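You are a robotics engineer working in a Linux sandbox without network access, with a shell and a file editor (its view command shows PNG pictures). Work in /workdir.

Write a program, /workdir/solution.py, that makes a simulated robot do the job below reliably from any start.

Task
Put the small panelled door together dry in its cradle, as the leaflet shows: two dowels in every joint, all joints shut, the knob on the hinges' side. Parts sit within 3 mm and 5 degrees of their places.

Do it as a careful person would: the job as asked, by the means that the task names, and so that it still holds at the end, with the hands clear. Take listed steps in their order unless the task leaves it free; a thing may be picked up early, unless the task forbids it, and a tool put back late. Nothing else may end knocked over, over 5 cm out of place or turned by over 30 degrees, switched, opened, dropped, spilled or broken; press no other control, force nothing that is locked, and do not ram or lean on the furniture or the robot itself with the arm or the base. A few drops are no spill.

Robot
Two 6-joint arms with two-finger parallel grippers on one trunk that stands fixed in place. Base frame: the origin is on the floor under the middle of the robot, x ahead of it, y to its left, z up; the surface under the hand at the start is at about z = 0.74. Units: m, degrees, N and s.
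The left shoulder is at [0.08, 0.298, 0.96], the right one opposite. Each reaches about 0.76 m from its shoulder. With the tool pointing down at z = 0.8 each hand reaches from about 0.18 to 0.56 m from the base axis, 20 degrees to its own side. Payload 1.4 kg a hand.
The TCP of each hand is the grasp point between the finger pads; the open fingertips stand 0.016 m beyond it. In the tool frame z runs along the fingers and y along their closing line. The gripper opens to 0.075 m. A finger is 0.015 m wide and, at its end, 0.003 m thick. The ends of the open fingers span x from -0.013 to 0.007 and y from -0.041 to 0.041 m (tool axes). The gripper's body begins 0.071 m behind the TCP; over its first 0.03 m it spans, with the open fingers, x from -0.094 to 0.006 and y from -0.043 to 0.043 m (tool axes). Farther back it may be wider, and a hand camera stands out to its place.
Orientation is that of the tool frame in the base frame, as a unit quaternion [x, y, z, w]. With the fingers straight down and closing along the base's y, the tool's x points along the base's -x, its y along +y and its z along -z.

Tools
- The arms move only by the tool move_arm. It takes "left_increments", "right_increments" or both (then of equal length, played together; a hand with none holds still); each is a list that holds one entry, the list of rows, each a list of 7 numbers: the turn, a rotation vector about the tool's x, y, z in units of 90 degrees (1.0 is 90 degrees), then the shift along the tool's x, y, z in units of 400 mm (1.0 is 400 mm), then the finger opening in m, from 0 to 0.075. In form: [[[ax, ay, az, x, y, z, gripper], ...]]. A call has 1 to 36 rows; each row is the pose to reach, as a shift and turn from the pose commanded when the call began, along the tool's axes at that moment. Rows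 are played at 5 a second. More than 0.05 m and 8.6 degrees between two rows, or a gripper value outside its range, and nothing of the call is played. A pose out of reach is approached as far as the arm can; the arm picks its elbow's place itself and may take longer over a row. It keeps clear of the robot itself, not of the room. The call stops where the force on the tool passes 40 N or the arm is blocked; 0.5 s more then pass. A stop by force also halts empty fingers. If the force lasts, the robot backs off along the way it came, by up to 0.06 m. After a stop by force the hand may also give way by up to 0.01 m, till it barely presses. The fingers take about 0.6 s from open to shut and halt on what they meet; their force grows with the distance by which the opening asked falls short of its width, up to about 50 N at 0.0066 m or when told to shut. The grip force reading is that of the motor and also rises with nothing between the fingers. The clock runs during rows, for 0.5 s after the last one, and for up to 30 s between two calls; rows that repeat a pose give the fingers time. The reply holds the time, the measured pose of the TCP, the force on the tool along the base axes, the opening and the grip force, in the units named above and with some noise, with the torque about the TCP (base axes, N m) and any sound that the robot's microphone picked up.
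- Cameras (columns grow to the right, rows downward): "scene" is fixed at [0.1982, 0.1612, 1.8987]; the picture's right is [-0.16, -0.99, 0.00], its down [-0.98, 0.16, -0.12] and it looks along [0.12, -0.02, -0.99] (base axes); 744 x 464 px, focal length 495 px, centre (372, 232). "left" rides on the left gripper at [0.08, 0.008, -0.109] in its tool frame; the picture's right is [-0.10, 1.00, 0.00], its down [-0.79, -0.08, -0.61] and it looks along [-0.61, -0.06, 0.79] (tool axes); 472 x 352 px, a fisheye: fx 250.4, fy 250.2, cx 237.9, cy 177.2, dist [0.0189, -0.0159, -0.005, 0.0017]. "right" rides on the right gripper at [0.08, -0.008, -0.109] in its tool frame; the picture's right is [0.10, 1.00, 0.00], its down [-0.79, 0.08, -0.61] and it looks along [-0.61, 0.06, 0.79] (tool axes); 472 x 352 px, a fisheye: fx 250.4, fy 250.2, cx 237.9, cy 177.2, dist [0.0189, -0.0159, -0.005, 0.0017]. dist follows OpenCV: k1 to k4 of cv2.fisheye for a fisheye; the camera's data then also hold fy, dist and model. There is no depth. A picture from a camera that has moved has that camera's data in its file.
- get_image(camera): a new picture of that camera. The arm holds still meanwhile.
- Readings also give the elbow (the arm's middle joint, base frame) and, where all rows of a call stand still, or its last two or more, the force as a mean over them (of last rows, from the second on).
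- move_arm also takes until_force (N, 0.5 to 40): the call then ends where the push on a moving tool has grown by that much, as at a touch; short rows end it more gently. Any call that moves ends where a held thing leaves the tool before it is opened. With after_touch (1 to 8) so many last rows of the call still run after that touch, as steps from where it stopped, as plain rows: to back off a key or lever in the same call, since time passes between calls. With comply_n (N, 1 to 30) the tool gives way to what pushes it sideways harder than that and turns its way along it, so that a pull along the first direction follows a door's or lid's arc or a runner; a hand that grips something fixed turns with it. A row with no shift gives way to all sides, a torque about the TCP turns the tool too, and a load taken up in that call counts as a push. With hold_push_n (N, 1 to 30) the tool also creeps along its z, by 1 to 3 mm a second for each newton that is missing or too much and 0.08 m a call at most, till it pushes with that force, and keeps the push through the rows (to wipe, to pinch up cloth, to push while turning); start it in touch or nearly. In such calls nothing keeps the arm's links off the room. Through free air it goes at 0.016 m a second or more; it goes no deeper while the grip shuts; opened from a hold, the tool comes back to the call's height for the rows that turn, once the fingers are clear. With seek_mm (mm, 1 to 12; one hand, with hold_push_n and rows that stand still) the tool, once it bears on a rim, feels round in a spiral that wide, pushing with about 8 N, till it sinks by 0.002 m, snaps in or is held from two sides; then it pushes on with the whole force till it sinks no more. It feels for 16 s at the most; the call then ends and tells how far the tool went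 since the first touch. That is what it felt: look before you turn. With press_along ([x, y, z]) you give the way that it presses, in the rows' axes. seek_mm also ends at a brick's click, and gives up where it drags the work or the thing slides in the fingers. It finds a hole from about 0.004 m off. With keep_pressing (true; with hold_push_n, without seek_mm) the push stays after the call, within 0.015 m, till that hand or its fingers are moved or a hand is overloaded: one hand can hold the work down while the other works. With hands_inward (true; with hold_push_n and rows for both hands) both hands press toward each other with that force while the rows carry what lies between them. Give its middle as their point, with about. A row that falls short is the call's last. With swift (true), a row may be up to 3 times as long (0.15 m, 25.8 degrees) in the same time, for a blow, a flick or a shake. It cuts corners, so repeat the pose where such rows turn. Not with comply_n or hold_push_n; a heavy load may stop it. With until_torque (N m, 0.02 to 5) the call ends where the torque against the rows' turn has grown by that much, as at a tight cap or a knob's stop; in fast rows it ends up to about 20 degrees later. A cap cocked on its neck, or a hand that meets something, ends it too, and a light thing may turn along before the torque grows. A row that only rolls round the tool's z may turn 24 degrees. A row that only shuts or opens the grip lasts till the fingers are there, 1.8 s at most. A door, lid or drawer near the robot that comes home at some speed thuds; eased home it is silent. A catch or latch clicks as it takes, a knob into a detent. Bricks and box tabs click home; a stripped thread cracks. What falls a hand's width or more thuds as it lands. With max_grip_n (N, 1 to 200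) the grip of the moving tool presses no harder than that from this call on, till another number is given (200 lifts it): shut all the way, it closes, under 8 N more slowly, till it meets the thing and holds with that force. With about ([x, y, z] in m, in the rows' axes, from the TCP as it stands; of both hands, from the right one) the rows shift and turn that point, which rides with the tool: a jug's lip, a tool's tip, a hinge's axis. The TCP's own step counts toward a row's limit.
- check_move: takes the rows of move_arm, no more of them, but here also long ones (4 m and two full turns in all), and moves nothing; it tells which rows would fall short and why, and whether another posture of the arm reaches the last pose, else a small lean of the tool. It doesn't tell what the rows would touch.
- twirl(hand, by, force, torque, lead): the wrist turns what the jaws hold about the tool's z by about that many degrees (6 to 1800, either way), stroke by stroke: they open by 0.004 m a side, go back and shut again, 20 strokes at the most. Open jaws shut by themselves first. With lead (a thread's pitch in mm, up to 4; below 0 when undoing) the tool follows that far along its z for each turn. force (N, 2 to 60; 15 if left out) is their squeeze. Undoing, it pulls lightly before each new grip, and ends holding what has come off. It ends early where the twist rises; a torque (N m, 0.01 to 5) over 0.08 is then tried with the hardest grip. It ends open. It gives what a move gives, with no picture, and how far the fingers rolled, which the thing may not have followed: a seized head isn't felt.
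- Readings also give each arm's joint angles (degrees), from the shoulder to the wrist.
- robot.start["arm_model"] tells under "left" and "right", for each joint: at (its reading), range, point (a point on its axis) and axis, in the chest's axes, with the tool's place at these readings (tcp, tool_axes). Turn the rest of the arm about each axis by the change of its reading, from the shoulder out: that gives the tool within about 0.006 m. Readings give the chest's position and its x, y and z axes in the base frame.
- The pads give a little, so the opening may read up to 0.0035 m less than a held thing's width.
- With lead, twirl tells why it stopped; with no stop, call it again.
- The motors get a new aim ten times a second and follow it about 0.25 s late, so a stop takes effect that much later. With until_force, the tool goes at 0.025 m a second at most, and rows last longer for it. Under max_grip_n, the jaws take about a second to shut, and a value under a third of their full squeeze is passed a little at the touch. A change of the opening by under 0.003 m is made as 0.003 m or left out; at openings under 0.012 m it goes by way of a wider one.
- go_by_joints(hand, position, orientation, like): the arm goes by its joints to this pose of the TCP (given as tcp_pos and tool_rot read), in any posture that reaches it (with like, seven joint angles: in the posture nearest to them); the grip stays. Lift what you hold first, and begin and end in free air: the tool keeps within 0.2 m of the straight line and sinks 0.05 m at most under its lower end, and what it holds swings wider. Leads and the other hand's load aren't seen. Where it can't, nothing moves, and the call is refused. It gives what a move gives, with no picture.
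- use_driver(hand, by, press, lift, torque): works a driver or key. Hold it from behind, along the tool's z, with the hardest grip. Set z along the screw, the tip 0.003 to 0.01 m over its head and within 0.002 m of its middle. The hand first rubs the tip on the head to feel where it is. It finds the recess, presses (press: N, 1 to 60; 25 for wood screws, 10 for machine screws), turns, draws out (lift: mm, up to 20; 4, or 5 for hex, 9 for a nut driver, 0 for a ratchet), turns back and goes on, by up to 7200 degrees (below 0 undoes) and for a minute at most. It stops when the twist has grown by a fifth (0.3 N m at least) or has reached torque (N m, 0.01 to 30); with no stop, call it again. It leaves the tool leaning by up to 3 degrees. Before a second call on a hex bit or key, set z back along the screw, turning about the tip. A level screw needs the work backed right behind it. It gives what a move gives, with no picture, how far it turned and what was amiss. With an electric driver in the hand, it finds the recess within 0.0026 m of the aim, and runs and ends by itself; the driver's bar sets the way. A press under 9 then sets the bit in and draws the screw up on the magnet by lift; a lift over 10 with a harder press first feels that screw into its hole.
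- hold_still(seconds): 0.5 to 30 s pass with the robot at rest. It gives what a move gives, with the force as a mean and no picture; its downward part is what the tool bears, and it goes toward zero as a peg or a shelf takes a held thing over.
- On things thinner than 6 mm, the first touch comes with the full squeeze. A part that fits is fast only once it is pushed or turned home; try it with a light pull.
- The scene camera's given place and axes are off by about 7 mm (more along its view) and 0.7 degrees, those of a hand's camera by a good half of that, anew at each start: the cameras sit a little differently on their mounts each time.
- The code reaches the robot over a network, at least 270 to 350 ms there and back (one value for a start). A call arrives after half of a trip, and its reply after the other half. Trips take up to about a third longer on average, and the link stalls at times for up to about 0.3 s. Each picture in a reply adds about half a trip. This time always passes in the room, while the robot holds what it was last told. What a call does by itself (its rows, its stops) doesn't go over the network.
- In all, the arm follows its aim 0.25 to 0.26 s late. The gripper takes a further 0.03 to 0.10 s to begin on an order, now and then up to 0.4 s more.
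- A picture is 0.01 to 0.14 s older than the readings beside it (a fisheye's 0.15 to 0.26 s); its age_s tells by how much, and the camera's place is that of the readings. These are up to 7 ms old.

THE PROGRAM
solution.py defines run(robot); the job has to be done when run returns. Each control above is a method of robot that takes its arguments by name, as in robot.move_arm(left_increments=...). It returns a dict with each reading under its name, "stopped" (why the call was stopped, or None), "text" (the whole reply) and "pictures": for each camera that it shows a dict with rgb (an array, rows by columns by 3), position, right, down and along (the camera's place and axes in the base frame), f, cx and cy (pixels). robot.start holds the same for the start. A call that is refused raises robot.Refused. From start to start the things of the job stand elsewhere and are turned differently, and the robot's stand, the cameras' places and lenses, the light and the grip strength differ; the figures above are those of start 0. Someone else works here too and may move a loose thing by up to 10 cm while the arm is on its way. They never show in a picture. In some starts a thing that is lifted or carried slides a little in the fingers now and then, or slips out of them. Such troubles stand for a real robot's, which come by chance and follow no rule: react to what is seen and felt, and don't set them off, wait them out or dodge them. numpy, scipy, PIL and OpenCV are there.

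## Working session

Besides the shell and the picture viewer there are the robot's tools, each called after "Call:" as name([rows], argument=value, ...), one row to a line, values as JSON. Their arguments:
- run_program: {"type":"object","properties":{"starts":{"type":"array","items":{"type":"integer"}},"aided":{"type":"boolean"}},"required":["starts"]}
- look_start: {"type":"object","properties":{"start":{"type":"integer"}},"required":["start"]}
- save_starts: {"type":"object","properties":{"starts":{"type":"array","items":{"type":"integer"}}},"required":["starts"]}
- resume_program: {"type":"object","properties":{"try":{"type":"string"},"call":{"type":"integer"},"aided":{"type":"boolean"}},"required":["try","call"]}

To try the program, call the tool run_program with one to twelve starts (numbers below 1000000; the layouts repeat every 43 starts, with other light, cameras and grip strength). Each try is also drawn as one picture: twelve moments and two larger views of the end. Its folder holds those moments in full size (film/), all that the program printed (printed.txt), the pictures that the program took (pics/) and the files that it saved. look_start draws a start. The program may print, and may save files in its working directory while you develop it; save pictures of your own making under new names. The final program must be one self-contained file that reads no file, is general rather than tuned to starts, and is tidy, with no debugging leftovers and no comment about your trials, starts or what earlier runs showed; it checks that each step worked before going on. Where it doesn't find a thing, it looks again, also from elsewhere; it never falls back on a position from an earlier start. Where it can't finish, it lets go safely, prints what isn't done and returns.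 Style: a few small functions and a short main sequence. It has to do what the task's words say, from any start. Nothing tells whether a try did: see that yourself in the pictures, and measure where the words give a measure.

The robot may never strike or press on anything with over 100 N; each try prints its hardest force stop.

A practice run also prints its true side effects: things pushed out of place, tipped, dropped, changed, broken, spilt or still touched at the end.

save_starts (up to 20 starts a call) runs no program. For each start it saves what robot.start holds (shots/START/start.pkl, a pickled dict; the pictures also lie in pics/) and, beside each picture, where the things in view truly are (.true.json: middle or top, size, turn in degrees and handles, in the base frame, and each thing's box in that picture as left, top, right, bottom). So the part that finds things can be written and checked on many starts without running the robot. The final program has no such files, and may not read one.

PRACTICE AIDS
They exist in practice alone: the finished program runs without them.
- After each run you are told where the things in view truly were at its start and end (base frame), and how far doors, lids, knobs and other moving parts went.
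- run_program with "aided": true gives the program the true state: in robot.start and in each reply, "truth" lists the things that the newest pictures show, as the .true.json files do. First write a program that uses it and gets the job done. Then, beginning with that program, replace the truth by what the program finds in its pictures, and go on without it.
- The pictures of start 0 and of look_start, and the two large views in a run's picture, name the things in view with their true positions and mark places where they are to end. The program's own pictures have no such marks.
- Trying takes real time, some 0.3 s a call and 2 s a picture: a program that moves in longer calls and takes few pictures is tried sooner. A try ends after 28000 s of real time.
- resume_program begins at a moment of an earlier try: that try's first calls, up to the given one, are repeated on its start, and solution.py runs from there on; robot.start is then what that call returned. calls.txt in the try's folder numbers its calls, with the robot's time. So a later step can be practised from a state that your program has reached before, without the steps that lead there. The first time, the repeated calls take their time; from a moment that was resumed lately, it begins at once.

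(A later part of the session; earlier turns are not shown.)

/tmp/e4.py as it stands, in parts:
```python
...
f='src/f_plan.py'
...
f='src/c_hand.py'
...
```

Call:
run_program(starts=[838431,281689,283267,756315,995107,903092,696690,11918,470379,274434,755135,62793], aided=false)

```text
start 838431: the program ran to its end; ended at 4206 s after 1825 calls; force stops 0; side effects: none; picture: runs/049_start838431/film.png
truly, at the start (base frame, m): knob stile middle [0.254, -0.091, 0.762], turned -83.0 degrees; end rail middle [0.251, 0.42, 0.795], turned 49.0 degrees; twin-grooved rail middle [0.484, 0.092, 0.795], turned 93.0 degrees; end rail middle [0.601, 0.115, 0.795], turned -166.0 degrees; plywood door panel middle [0.342, 0.448, 0.806], turned -93.0 degrees; plywood door panel middle [0.336, 0.328, 0.806], turned -93.0 degrees; fluted dowel middle [0.484, 0.027, 0.76], turned 22.0 degrees; fluted dowel middle [0.181, -0.284, 0.76], turned -32.0 degrees; fluted dowel middle [0.326, -0.278, 0.76], turned -49.0 degrees; fluted dowel middle [0.327, -0.118, 0.76], turned 57.0 degrees; fluted dowel middle [0.549, -0.004, 0.76], turned 1.0 degrees; fluted dowel middle [0.318, -0.026, 0.76], turned -146.0 degrees; fluted dowel middle [0.289, -0.387, 0.76], turned 90.0 degrees; fluted dowel middle [0.542, -0.11, 0.76], turned -77.0 degrees; fluted dowel middle [0.419, -0.426, 0.76], turned -82.0 degrees; fluted dowel middle [0.47, -0.047, 0.76], turned 145.0 degrees
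truly, at the end (base frame, m): knob stile middle [0.383, 0.068, 0.918], turned -90.0 degrees; end rail middle [0.394, 0.194, 0.84], turned -90.0 degrees; twin-grooved rail middle [0.394, 0.069, 0.84], turned 90.0 degrees; end rail middle [0.394, -0.056, 0.84], turned 90.0 degrees; plywood door panel middle [0.394, 0.006, 0.839], turned 90.0 degrees; plywood door panel middle [0.394, 0.131, 0.839], turned 90.0 degrees; slotted block middle [0.339, 0.388, 0.754], turned -93.0 degrees; wide top board middle [0.217, -0.827, 0.764], turned -90.0 degrees; dowel holder middle [0.415, -0.255, 0.751], turned -90.0 degrees
Trouble: the right hand has landed on something.
Trouble: the middle rail has slipped from the fingers.
Trouble: a rail is missing.
Trouble: the knob stile has strayed from its place.
Trouble: the knob stile does not go home.
Trouble: the knob stile does not go home.
The door is together.

start 281689: the program ran to its end; ended at 1524 s after 833 calls; force stops 0; side effects: none; picture: runs/049_start281689/film.png
truly, at the start (base frame, m): knob stile middle [0.334, -0.051, 0.762], turned 86.0 degrees; end rail middle [0.652, 0.266, 0.795], turned -152.0 degrees; twin-grooved rail middle [0.257, -0.012, 0.795], turned 42.0 degrees; end rail middle [0.551, 0.398, 0.795], turned 98.0 degrees; plywood door panel middle [0.254, 0.407, 0.806], turned -92.0 degrees; plywood door panel middle [0.252, 0.287, 0.806], turned -92.0 degrees; fluted dowel middle [0.589, 0.013, 0.76], turned -61.0 degrees; fluted dowel middle [0.391, -0.353, 0.76], turned -174.0 degrees; fluted dowel middle [0.397, -0.122, 0.76], turned -158.0 degrees; fluted dowel middle [0.399, -0.08, 0.76], turned 173.0 degrees; fluted dowel middle [0.349, -0.304, 0.76],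 turned 150.0 degrees; fluted dowel middle [0.219, -0.266, 0.76], turned 132.0 degrees; fluted dowel middle [0.279, -0.224, 0.76], turned -76.0 degrees; fluted dowel middle [0.541, 0.171, 0.76], turned 114.0 degrees; fluted dowel middle [0.474, -0.441, 0.76], turned -68.0 degrees; fluted dowel middle [0.277, -0.144, 0.76], turned -12.0 degrees
truly, at the end (base frame, m): knob stile middle [0.433, 0.071, 0.917], turned -90.0 degrees; end rail middle [0.444, -0.054, 0.84], turned 90.0 degrees; twin-grooved rail middle [0.444, 0.071, 0.84], turned 90.0 degrees; end rail middle [0.444, 0.196, 0.84], turned -89.0 degrees; plywood door panel middle [0.444, 0.009, 0.839], turned 90.0 degrees; plywood door panel middle [0.444, 0.134, 0.839], turned -90.0 degrees; slotted block middle [0.252, 0.347, 0.754], turned -92.0 degrees
The door is together.

start 283267: the program ran to its end; ended at 2039 s after 980 calls; force stops 0; side effects: none; picture: runs/049_start283267/film.png
truly, at the start (base frame, m): knob stile middle [0.384, -0.121, 0.762], turned -87.0 degrees; end rail middle [0.428, 0.216, 0.795], turned 139.0 degrees; twin-grooved rail middle [0.37, 0.144, 0.795], turned 0.0 degrees; end rail middle [0.39, 0.349, 0.795], turned -163.0 degrees; plywood door panel middle [0.493, 0.535, 0.806], turned -99.0 degrees; plywood door panel middle [0.474, 0.417, 0.806], turned -99.0 degrees; fluted dowel middle [0.455, -0.35, 0.76], turned 120.0 degrees; fluted dowel middle [0.469, 0.024, 0.76], turned 48.0 degrees; fluted dowel middle [0.474, -0.195, 0.76], turned 139.0 degrees; fluted dowel middle [0.499, -0.014, 0.76], turned 113.0 degrees; fluted dowel middle [0.584, 0.057, 0.766], turned 147.0 degrees; fluted dowel middle [0.626, -0.02, 0.76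], turned 104.0 degrees; fluted dowel middle [0.669, -0.024, 0.76], turned 95.0 degrees; fluted dowel middle [0.511, 0.046, 0.766], turned 170.0 degrees; fluted dowel middle [0.314, -0.15, 0.76], turned 111.0 degrees; fluted dowel middle [0.699, -0.19, 0.76], turned 70.0 degrees
truly, at the end (base frame, m): knob stile middle [0.533, 0.121, 0.918], turned -90.0 degrees; end rail middle [0.544, -0.005, 0.84], turned 90.0 degrees; twin-grooved rail middle [0.544, 0.12, 0.84], turned 90.0 degrees; end rail middle [0.545, 0.246, 0.84], turned -90.0 degrees; plywood door panel middle [0.545, 0.183, 0.839], turned 90.0 degrees; plywood door panel middle [0.545, 0.058, 0.839], turned 90.0 degrees; slotted block middle [0.483, 0.476, 0.754], turned -99.0 degrees; wide top board middle [0.367, -0.777, 0.764], turned -90.0 degrees
Trouble: things round the knob stile are not where they were.
The door is together.

start 756315: the program ran to its end; ended at 1621 s after 861 calls; force stops 0; side effects: none; picture: runs/049_start756315/film.png
truly, at the start (base frame, m): knob stile middle [0.254, -0.106, 0.762], turned -84.0 degrees; end rail middle [0.224, 0.329, 0.795], turned -78.0 degrees; twin-grooved rail middle [0.295, 0.179, 0.795], turned -106.0 degrees; end rail middle [0.532, 0.465, 0.795], turned -79.0 degrees; plywood door panel middle [0.354, 0.415, 0.806], turned -104.0 degrees; plywood door panel middle [0.325, 0.299, 0.806], turned -104.0 degrees; fluted dowel middle [0.385, 0.2, 0.745], turned 97.0 degrees; fluted dowel middle [0.342, 0.071, 0.76], turned 127.0 degrees; fluted dowel middle [0.347, 0.033, 0.76], turned 73.0 degrees; fluted dowel middle [0.359, -0.031, 0.76], turned 115.0 degrees; fluted dowel middle [0.248, -0.289, 0.76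], turned 104.0 degrees; fluted dowel middle [0.363, -0.131, 0.76], turned -155.0 degrees; fluted dowel middle [0.461, -0.349, 0.76], turned 174.0 degrees; fluted dowel middle [0.407, 0.001, 0.766], turned -37.0 degrees; fluted dowel middle [0.573, 0.0, 0.76], turned -48.0 degrees; fluted dowel middle [0.328, -0.042, 0.76], turned -11.0 degrees
truly, at the end (base frame, m): knob stile middle [0.433, 0.12, 0.917], turned -90.0 degrees; end rail middle [0.445, -0.005, 0.84], turned 91.0 degrees; twin-grooved rail middle [0.444, 0.12, 0.84], turned -90.0 degrees; end rail middle [0.444, 0.245, 0.84], turned -90.0 degrees; plywood door panel middle [0.444, 0.057, 0.839], turned 90.0 degrees; plywood door panel middle [0.444, 0.182, 0.839], turned 90.0 degrees; slotted block middle [0.339, 0.357, 0.754], turned -104.0 degrees; wide top board middle [0.267, -0.777, 0.764], turned -90.0 degrees
The door is together.

start 995107: the program ran to its end; ended at 2212 s after 1167 calls; force stops 0; side effects: none; picture: runs/049_start995107/film.png
truly, at the start (base frame, m): knob stile middle [0.345, -0.091, 0.762], turned -59.0 degrees; end rail middle [0.571, 0.354, 0.795], turned -21.0 degrees; twin-grooved rail middle [0.639, 0.44, 0.795], turned 112.0 degrees; end rail middle [0.315, 0.213, 0.795], turned -52.0 degrees; plywood door panel middle [0.387, 0.538, 0.806], turned -59.0 degrees; plywood door panel middle [0.449, 0.436, 0.806], turned -59.0 degrees; fluted dowel middle [0.587, -0.282, 0.76], turned 8.0 degrees; fluted dowel middle [0.34, 0.102, 0.76], turned -18.0 degrees; fluted dowel middle [0.594, -0.236, 0.76], turned 105.0 degrees; fluted dowel middle [0.579, -0.003, 0.76], turned -122.0 degrees; fluted dowel middle [0.529, -0.288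, 0.76], turned -94.0 degrees; fluted dowel middle [0.628, 0.058, 0.76], turned -45.0 degrees; fluted dowel middle [0.617, -0.128, 0.76], turned -68.0 degrees; fluted dowel middle [0.552, -0.368, 0.76], turned -64.0 degrees; fluted dowel middle [0.616, 0.152, 0.76], turned 38.0 degrees; fluted dowel middle [0.566, 0.042, 0.76], turned -24.0 degrees
truly, at the end (base frame, m): knob stile middle [0.483, 0.17, 0.917], turned -90.0 degrees; end rail middle [0.494, 0.294, 0.84], turned -89.0 degrees; twin-grooved rail middle [0.494, 0.169, 0.84], turned 90.0 degrees; end rail middle [0.494, 0.045, 0.84], turned 90.0 degrees; plywood door panel middle [0.494, 0.107, 0.839], turned -90.0 degrees; plywood door panel middle [0.495, 0.232, 0.839], turned -90.0 degrees; slotted block middle [0.418, 0.487, 0.754], turned -59.0 degrees; wide top board middle [0.317, -0.727, 0.764], turned -90.0 degrees; narrow top board middle [0.317, -0.831, 0.764], turned -90.0 degrees
Trouble: the dowel has strayed from its place.
The door is together.

start 903092: the program ran to its end; ended at 1607 s after 853 calls; force stops 0; side effects: none; picture: runs/049_start903092/film.png
truly, at the start (base frame, m): knob stile middle [0.235, -0.067, 0.762], turned -83.0 degrees; end rail middle [0.602, 0.28, 0.795], turned -29.0 degrees; twin-grooved rail middle [0.248, 0.518, 0.795], turned -178.0 degrees; end rail middle [0.29, 0.399, 0.795], turned 77.0 degrees; plywood door panel middle [0.393, 0.535, 0.806], turned -79.0 degrees; plywood door panel middle [0.415, 0.417, 0.806], turned -79.0 degrees; fluted dowel middle [0.538, -0.219, 0.76], turned 90.0 degrees; fluted dowel middle [0.399, -0.105, 0.76], turned 99.0 degrees; fluted dowel middle [0.355, 0.068, 0.76],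 turned 19.0 degrees; fluted dowel middle [0.349, -0.197, 0.76], turned -1.0 degrees; fluted dowel middle [0.543, -0.358, 0.76], turned 160.0 degrees; fluted dowel middle [0.542, -0.01, 0.76], turned 121.0 degrees; fluted dowel middle [0.52, 0.035, 0.76], turned 39.0 degrees; fluted dowel middle [0.368, 0.136, 0.76], turned -174.0 degrees; fluted dowel middle [0.57, -0.071, 0.76], turned 175.0 degrees; fluted dowel middle [0.404, -0.267, 0.76], turned -135.0 degrees
truly, at the end (base frame, m): knob stile middle [0.434, 0.12, 0.917], turned -90.0 degrees; end rail middle [0.444, 0.245, 0.84], turned -90.0 degrees; twin-grooved rail middle [0.445, 0.12, 0.84], turned 91.0 degrees; end rail middle [0.445, -0.005, 0.84], turned 90.0 degrees; plywood door panel middle [0.445, 0.058, 0.839], turned 90.0 degrees; plywood door panel middle [0.445, 0.183, 0.839], turned 90.0 degrees; slotted block middle [0.403, 0.475, 0.754], turned -80.0 degrees; wide top board middle [0.267, -0.777, 0.764], turned -90.0 degrees
The door is together.

start 696690: the program ran to its end; ended at 1886 s after 1028 calls; force stops 0; side effects: none; picture: runs/049_start696690/film.png
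truly, at the start (base frame, m): knob stile middle [0.313, 0.108, 0.762], turned -86.0 degrees; end rail middle [0.387, 0.251, 0.795], turned -101.0 degrees; twin-grooved rail middle [0.552, 0.494, 0.795], turned -149.0 degrees; end rail middle [0.275, 0.512, 0.795], turned 44.0 degrees; plywood door panel middle [0.356, 0.488, 0.806], turned -92.0 degrees; plywood door panel middle [0.352, 0.368, 0.806], turned -92.0 degrees; fluted dowel middle [0.354, -0.116, 0.76], turned 115.0 degrees; fluted dowel middle [0.634, 0.096, 0.76], turned 27.0 degrees; fluted dowel middle [0.372, 0.041, 0.76], turned -107.0 degrees; fluted dowel middle [0.31, -0.218, 0.76], turned 168.0 degrees; fluted dowel middle [0.375, -0.025, 0.76], turned 88.0 degrees; fluted dowel middle [0.489, -0.066, 0.76], turned 128.0 degrees; fluted dowel middle [0.212, 0.076, 0.76], turned 106.0 degrees; fluted dowel middle [0.42, -0.393, 0.76], turned 146.0 degrees; fluted dowel middle [0.57, 0.102, 0.76], turned -10.0 degrees; fluted dowel middle [0.378, -0.058, 0.76], turned 149.0 degrees
truly, at the end (base frame, m): knob stile middle [0.434, 0.12, 0.917], turned -90.0 degrees; end rail middle [0.445, 0.245, 0.84], turned -89.0 degrees; twin-grooved rail middle [0.445, 0.12, 0.84], turned 90.0 degrees; end rail middle [0.445, -0.005, 0.84], turned 90.0 degrees; plywood door panel middle [0.445, 0.057, 0.839], turned 90.0 degrees; plywood door panel middle [0.445, 0.182, 0.839], turned 90.0 degrees; slotted block middle [0.353, 0.428, 0.754], turned -92.0 degrees; wide top board middle [0.267, -0.777, 0.764], turned -90.0 degrees
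Trouble: the middle rail has slipped from the fingers.
The door is together.

start 11918: the program ran to its end; ended at 1640 s after 858 calls; force stops 0; side effects: none; picture: runs/049_start11918/film.png
truly, at the start (base frame, m): knob stile middle [0.334, -0.167, 0.762], turned -91.0 degrees; end rail middle [0.643, 0.354, 0.795], turned 65.0 degrees; twin-grooved rail middle [0.38, 0.109, 0.795], turned 15.0 degrees; end rail middle [0.644, 0.122, 0.795], turned 70.0 degrees; plywood door panel middle [0.411, 0.443, 0.806], turned -56.0 degrees; plywood door panel middle [0.477, 0.343, 0.806], turned -56.0 degrees; fluted dowel middle [0.386, 0.046, 0.76], turned 65.0 degrees; fluted dowel middle [0.463, -0.432, 0.76], turned -107.0 degrees; fluted dowel middle [0.288, -0.017, 0.76], turned 96.0 degrees; fluted dowel middle [0.437, -0.241, 0.76], turned -14.0 degrees; fluted dowel middle [0.385, 0.015, 0.76], turned 135.0 degrees; fluted dowel middle [0.563, -0.397, 0.76], turned -30.0 degrees; fluted dowel middle [0.591, 0.056, 0.76], turned 93.0 degrees; fluted dowel middle [0.432, -0.211, 0.76], turned 61.0 degrees; fluted dowel middle [0.436, -0.275, 0.76], turned -85.0 degrees; fluted dowel middle [0.626, -0.037, 0.76], turned 24.0 degrees
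truly, at the end (base frame, m): knob stile middle [0.483, 0.07, 0.918], turned -90.0 degrees; end rail middle [0.494, 0.195, 0.84], turned -90.0 degrees; twin-grooved rail middle [0.494, 0.07, 0.84], turned 90.0 degrees; end rail middle [0.494, -0.055, 0.84], turned 90.0 degrees; plywood door panel middle [0.494, 0.008, 0.839], turned -90.0 degrees; plywood door panel middle [0.494, 0.133, 0.839], turned -90.0 degrees; slotted block middle [0.443, 0.393, 0.754], turned -57.0 degrees; wide top board middle [0.317, -0.827, 0.764], turned -90.0 degrees
The door is together.

start 470379: the program ran to its end; ended at 1573 s after 823 calls; force stops 0; side effects: none; picture: runs/049_start470379/film.png
truly, at the start (base frame, m): knob stile middle [0.216, -0.142, 0.762], turned -93.0 degrees; end rail middle [0.256, 0.207, 0.795], turned -155.0 degrees; twin-grooved rail middle [0.283, 0.057, 0.795], turned 121.0 degrees; end rail middle [0.519, 0.136, 0.795], turned 163.0 degrees; plywood door panel middle [0.302, 0.429, 0.806], turned -108.0 degrees; plywood door panel middle [0.266, 0.314, 0.806], turned -108.0 degrees; fluted dowel middle [0.478, 0.178, 0.76], turned 18.0 degrees; fluted dowel middle [0.327, -0.021, 0.76], turned -51.0 degrees; fluted dowel middle [0.339, -0.188, 0.76], turned 43.0 degrees; fluted dowel middle [0.276, -0.263, 0.76], turned 142.0 degrees; fluted dowel middle [0.417, -0.478, 0.76], turned 8.0 degrees; fluted dowel middle [0.521, -0.23, 0.76], turned -11.0 degrees; fluted dowel middle [0.542, -0.266, 0.76], turned 31.0 degrees; fluted dowel middle [0.474, -0.11, 0.76], turned -75.0 degrees; fluted dowel middle [0.366, -0.327, 0.76], turned 165.0 degrees; fluted dowel middle [0.568, -0.188, 0.76], turned -107.0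 degrees
truly, at the end (base frame, m): knob stile middle [0.384, 0.069, 0.917], turned -90.0 degrees; end rail middle [0.394, -0.056, 0.84], turned 90.0 degrees; twin-grooved rail middle [0.394, 0.069, 0.84], turned 90.0 degrees; end rail middle [0.395, 0.194, 0.84], turned -90.0 degrees; plywood door panel middle [0.395, 0.007, 0.839], turned 90.0 degrees; plywood door panel middle [0.395, 0.131, 0.839], turned 90.0 degrees; slotted block middle [0.283, 0.372, 0.754], turned -108.0 degrees; wide top board middle [0.217, -0.827, 0.764], turned -90.0 degrees; dowel holder middle [0.415, -0.255, 0.751], turned -90.0 degrees
The door is together.

start 274434: the program ran to its end; ended at 1610 s after 832 calls; force stops 0; side effects: none; picture: runs/049_start274434/film.png
truly, at the start (base frame, m): knob stile middle [0.249, 0.037, 0.762], turned -99.0 degrees; end rail middle [0.521, 0.266, 0.795], turned 69.0 degrees; twin-grooved rail middle [0.568, 0.125, 0.795], turned -6.0 degrees; end rail middle [0.602, 0.481, 0.795], turned 48.0 degrees; plywood door panel middle [0.275, 0.498, 0.806], turned -101.0 degrees; plywood door panel middle [0.252, 0.38, 0.806], turned -101.0 degrees; fluted dowel middle [0.53, -0.303, 0.76], turned -149.0 degrees; fluted dowel middle [0.364, 0.001, 0.766], turned -163.0 degrees; fluted dowel middle [0.327, -0.122, 0.76], turned -36.0 degrees; fluted dowel middle [0.472, 0.178, 0.76], turned -47.0 degrees; fluted dowel middle [0.548, 0.01, 0.76], turned 41.0 degrees; fluted dowel middle [0.358, -0.063, 0.76], turned 85.0 degrees; fluted dowel middle [0.499, 0.134, 0.76], turned 76.0 degrees; fluted dowel middle [0.539, -0.339, 0.76], turned -43.0 degrees; fluted dowel middle [0.487, -0.177, 0.76], turned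 -45.0 degrees; fluted dowel middle [0.36, -0.122, 0.76], turned 5.0 degrees
truly, at the end (base frame, m): knob stile middle [0.383, 0.119, 0.917], turned -90.0 degrees; end rail middle [0.394, -0.006, 0.84], turned 90.0 degrees; twin-grooved rail middle [0.395, 0.119, 0.84], turned -90.0 degrees; end rail middle [0.394, 0.244, 0.84], turned -89.0 degrees; plywood door panel middle [0.394, 0.056, 0.839], turned 90.0 degrees; plywood door panel middle [0.395, 0.181, 0.839], turned 90.0 degrees; slotted block middle [0.263, 0.439, 0.754], turned -101.0 degrees; wide top board middle [0.217, -0.777, 0.764], turned -90.0 degrees; shelf board middle [0.335, -0.8, 0.763], turned -90.0 degrees
The door is together.

start 755135: the program ran to its end; ended at 1676 s after 836 calls; force stops 0; side effects: none; picture: runs/049_start755135/film.png
truly, at the start (base frame, m): knob stile middle [0.365, 0.096, 0.762], turned 92.0 degrees; end rail middle [0.427, 0.482, 0.795], turned -124.0 degrees; twin-grooved rail middle [0.461, 0.654, 0.795], turned 180.0 degrees; end rail middle [0.621, 0.572, 0.795], turned 179.0 degrees; plywood door panel middle [0.332, 0.452, 0.806], turned -120.0 degrees; plywood door panel middle [0.272, 0.348, 0.806], turned -120.0 degrees; fluted dowel middle [0.554, -0.011, 0.76], turned -11.0 degrees; fluted dowel middle [0.604, -0.152, 0.76], turned 119.0 degrees; fluted dowel middle [0.594, -0.034, 0.76], turned -23.0 degrees; fluted dowel middle [0.303, -0.311, 0.76], turned 51.0 degrees; fluted dowel middle [0.575, 0.108, 0.76], turned -32.0 degrees; fluted dowel middle [0.534, -0.151, 0.76], turned -70.0 degrees; fluted dowel middle [0.479, 0.211, 0.766], turned 101.0 degrees; fluted dowel middle [0.291, -0.121, 0.76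], turned 4.0 degrees; fluted dowel middle [0.327, -0.265, 0.76], turned -167.0 degrees; fluted dowel middle [0.337, -0.182, 0.76], turned -66.0 degrees
truly, at the end (base frame, m): knob stile middle [0.433, 0.12, 0.917], turned -90.0 degrees; end rail middle [0.444, 0.245, 0.84], turned -90.0 degrees; twin-grooved rail middle [0.444, 0.12, 0.84], turned 91.0 degrees; end rail middle [0.444, -0.005, 0.84], turned 90.0 degrees; plywood door panel middle [0.444, 0.058, 0.839], turned 90.0 degrees; plywood door panel middle [0.444, 0.183, 0.839], turned 90.0 degrees; slotted block middle [0.301, 0.401, 0.754], turned -120.0 degrees; wide top board middle [0.267, -0.777, 0.764], turned -90.0 degrees
The door is together.

start 62793: the program ran to its end; ended at 1556 s after 850 calls; force stops 0; side effects: none; picture: runs/049_start62793/film.png
truly, at the start (base frame, m): knob stile middle [0.354, -0.04, 0.762], turned -81.0 degrees; end rail middle [0.289, 0.284, 0.795], turned -18.0 degrees; twin-grooved rail middle [0.566, 0.472, 0.795], turned 131.0 degrees; end rail middle [0.554, 0.357, 0.795], turned 118.0 degrees; plywood door panel middle [0.392, 0.378, 0.806], turned -93.0 degrees; plywood door panel middle [0.386, 0.258, 0.806], turned -93.0 degrees; fluted dowel middle [0.34, -0.297, 0.76], turned 63.0 degrees; fluted dowel middle [0.427, -0.182, 0.76], turned -161.0 degrees; fluted dowel middle [0.474, -0.133, 0.76], turned 153.0 degrees; fluted dowel middle [0.652, -0.182, 0.76], turned 144.0 degrees; fluted dowel middle [0.26, -0.179, 0.76], turned -1.0 degrees; fluted dowel middle [0.295, -0.261, 0.76], turned -139.0 degrees; fluted dowel middle [0.44, -0.022, 0.76], turned 53.0 degrees; fluted dowel middle [0.646, 0.018,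 0.76], turned 93.0 degrees; fluted dowel middle [0.556, -0.41, 0.76], turned 124.0 degrees; hinge stile middle [0.495, 0.07, 0.762], turned -90.0 degrees
truly, at the end (base frame, m): knob stile middle [0.484, 0.07, 0.918], turned -90.0 degrees; end rail middle [0.494, 0.195, 0.84], turned -90.0 degrees; twin-grooved rail middle [0.495, 0.07, 0.84], turned 90.0 degrees; end rail middle [0.495, -0.055, 0.84], turned 90.0 degrees; plywood door panel middle [0.495, 0.132, 0.839], turned 90.0 degrees; plywood door panel middle [0.495, 0.008, 0.839], turned 90.0 degrees; slotted block middle [0.389, 0.318, 0.754], turned -93.0 degrees; wide top board middle [0.317, -0.827, 0.764], turned -90.0 degrees
The door is together.
```

```bash
cd /workdir; cmp solution.py old/final_049.py && echo same; ls runs/049_start838431 runs/049_start838431/film; for d in runs/049_start*; do echo $d; cat $d/printed.txt | tr '\n' '|'; echo; done
```

```text
same
runs/049_start838431:
calls.txt
film
film.png
pics
printed.txt
solution.py

runs/049_start838431/film:
00_0s.png
01_69s.png
02_185s.png
03_359s.png
04_727s.png
05_1003s.png
06_1407s.png
07_1924s.png
08_2647s.png
09_3091s.png
10_3611s.png
11_4206s.png
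runs/049_start11918
The door is together.|
runs/049_start274434
The door is together.|
runs/049_start281689
The door is together.|
runs/049_start283267
Trouble: things round the knob stile are not where they were.|The door is together.|
runs/049_start470379
The door is together.|
runs/049_start62793
The door is together.|
runs/049_start696690
Trouble: the middle rail has slipped from the fingers.|The door is together.|
runs/049_start755135
The door is together.|
runs/049_start756315
The door is together.|
runs/049_start838431
Trouble: the right hand has landed on something.|Trouble: the middle rail has slipped from the fingers.|Trouble: a rail is missing.|Trouble: the knob stile has strayed from its place.|Trouble: the knob stile does not go home.|Trouble: the knob stile does not go home.|The door is together.|
runs/049_start903092
The door is together.|
runs/049_start995107
Trouble: the dowel has strayed from its place.|The door is together.|
```

View /workdir/runs/049_start838431/film.png

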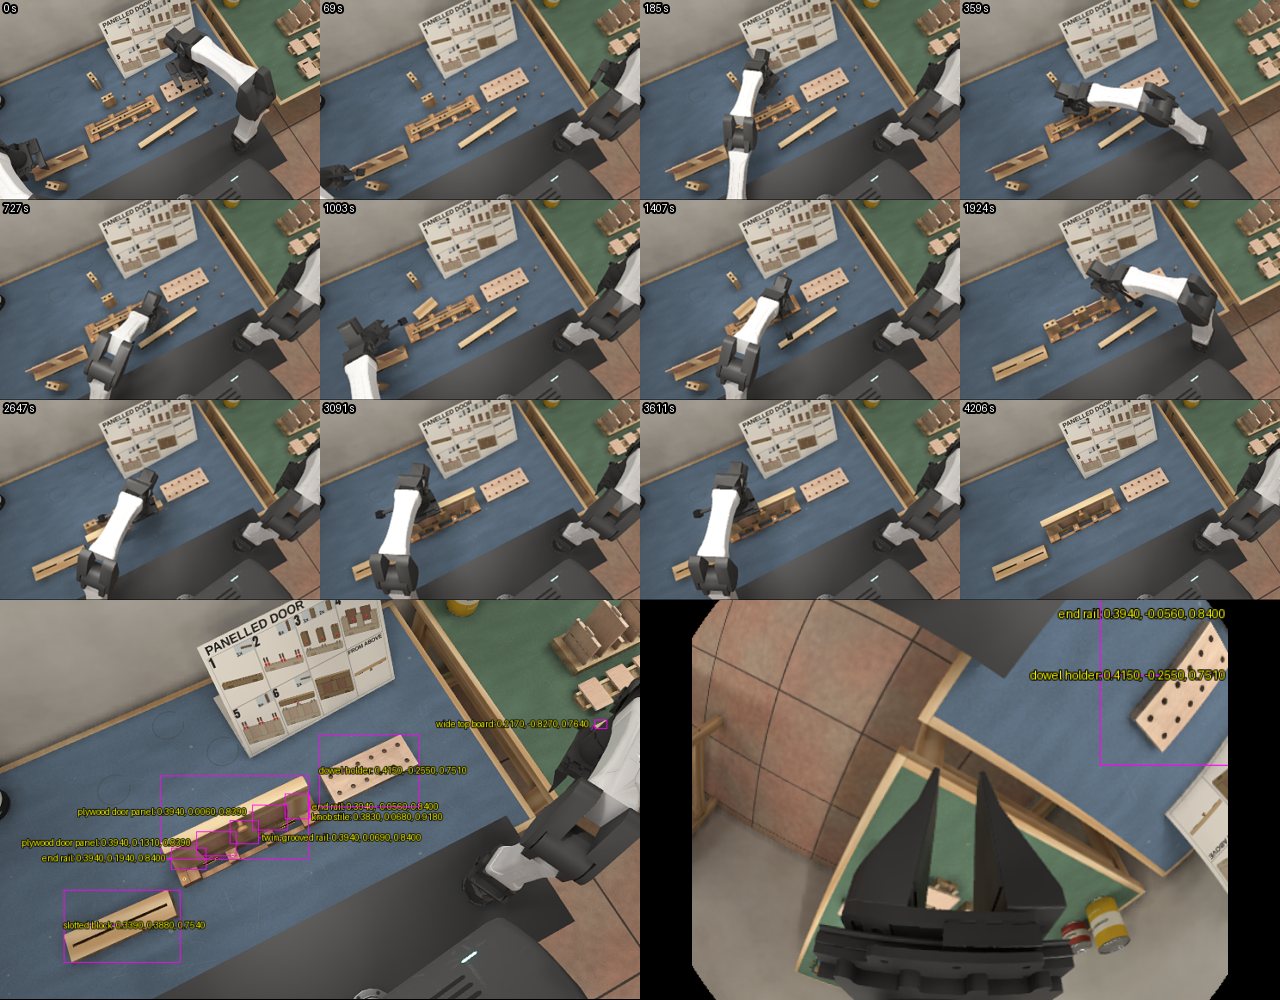

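```bash
cd /workdir && timeout 60 python - <<'E'
import glob,cv2,numpy as np
S=[838431,281689,283267,756315,995107,903092,696690,11918,470379,274434,755135,62793]
def sheet(name,ims,size):
    ims=[cv2.putText(cv2.resize(i,size,interpolation=cv2.INTER_AREA),str(s),(5,18),0,.6,(0,255,255),2) for i,s in zip(ims,S)]
    cv2.imwrite(f'v/{name}.png',np.vstack([np.hstack(ims[k:k+3]) for k in range(0,12,3)]))
sheet('end49',[cv2.imread(sorted(glob.glob(f'runs/049_start{s}/film/*.png'))[-1]) for s in S],(558,348))
sheet('last49',[cv2.imread(max(glob.glob(f'runs/049_start{s}/pics/*.png'),key=lambda f:int(f.split('/')[-1].split('_')[0]))) for s in S],(472,352))
E
```

```text
(no output)
```

View /workdir/v/end49.png

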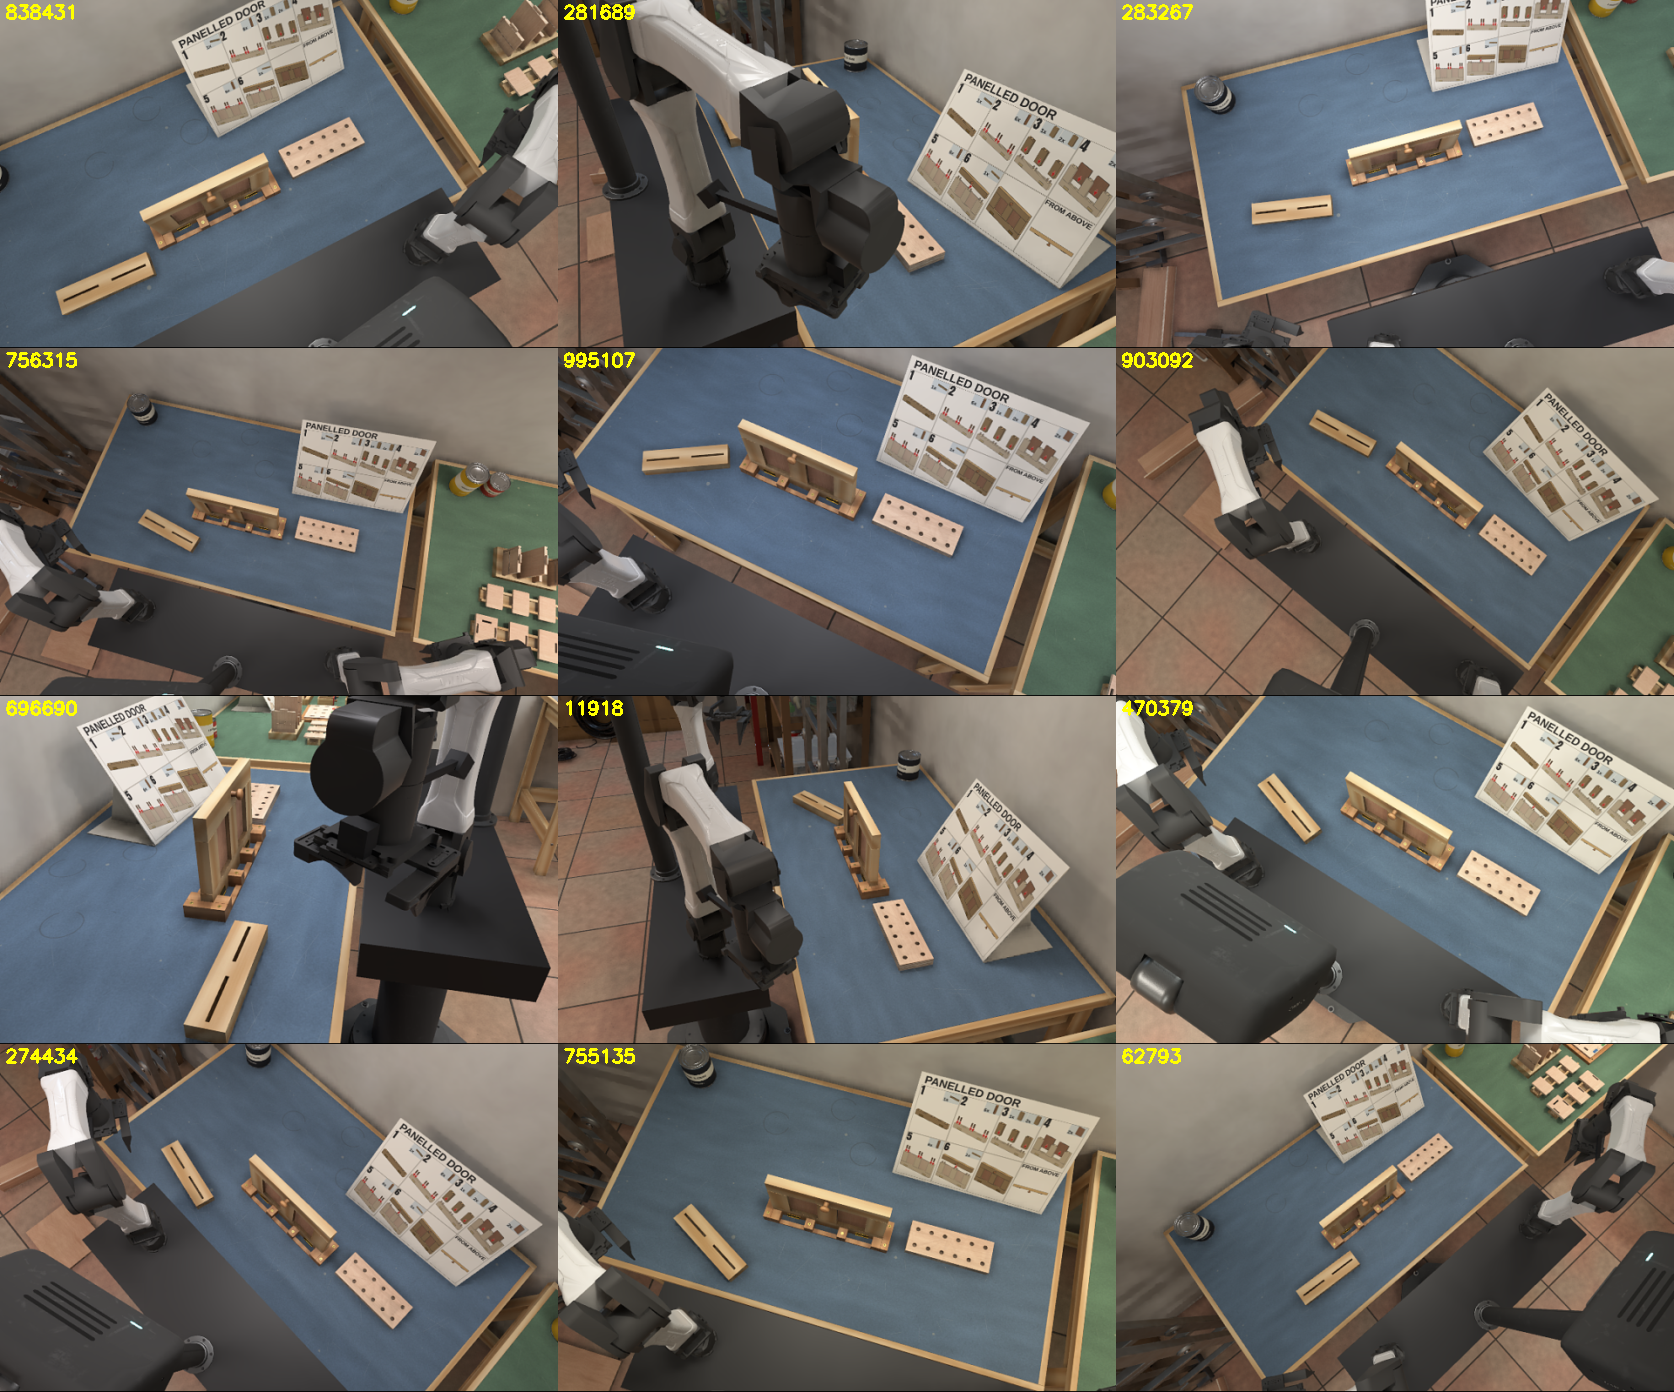

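View /workdir/v/last49.png

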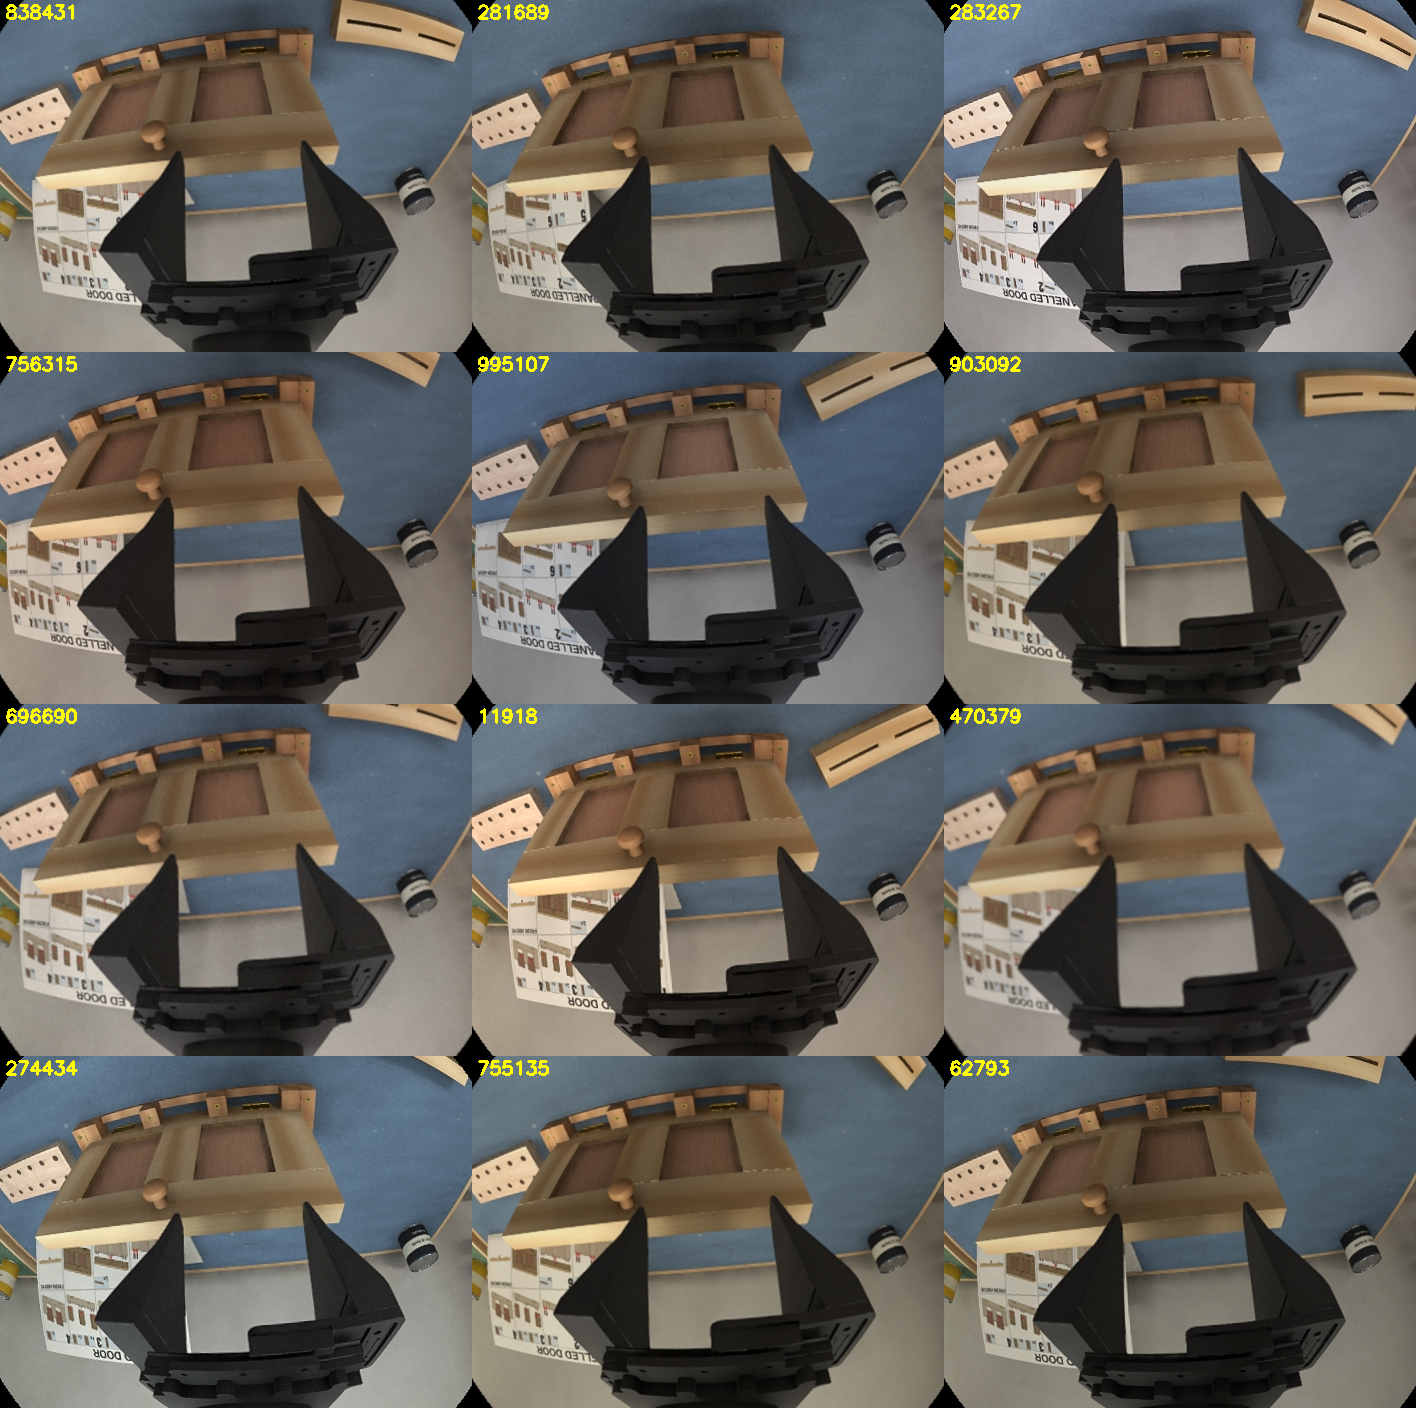

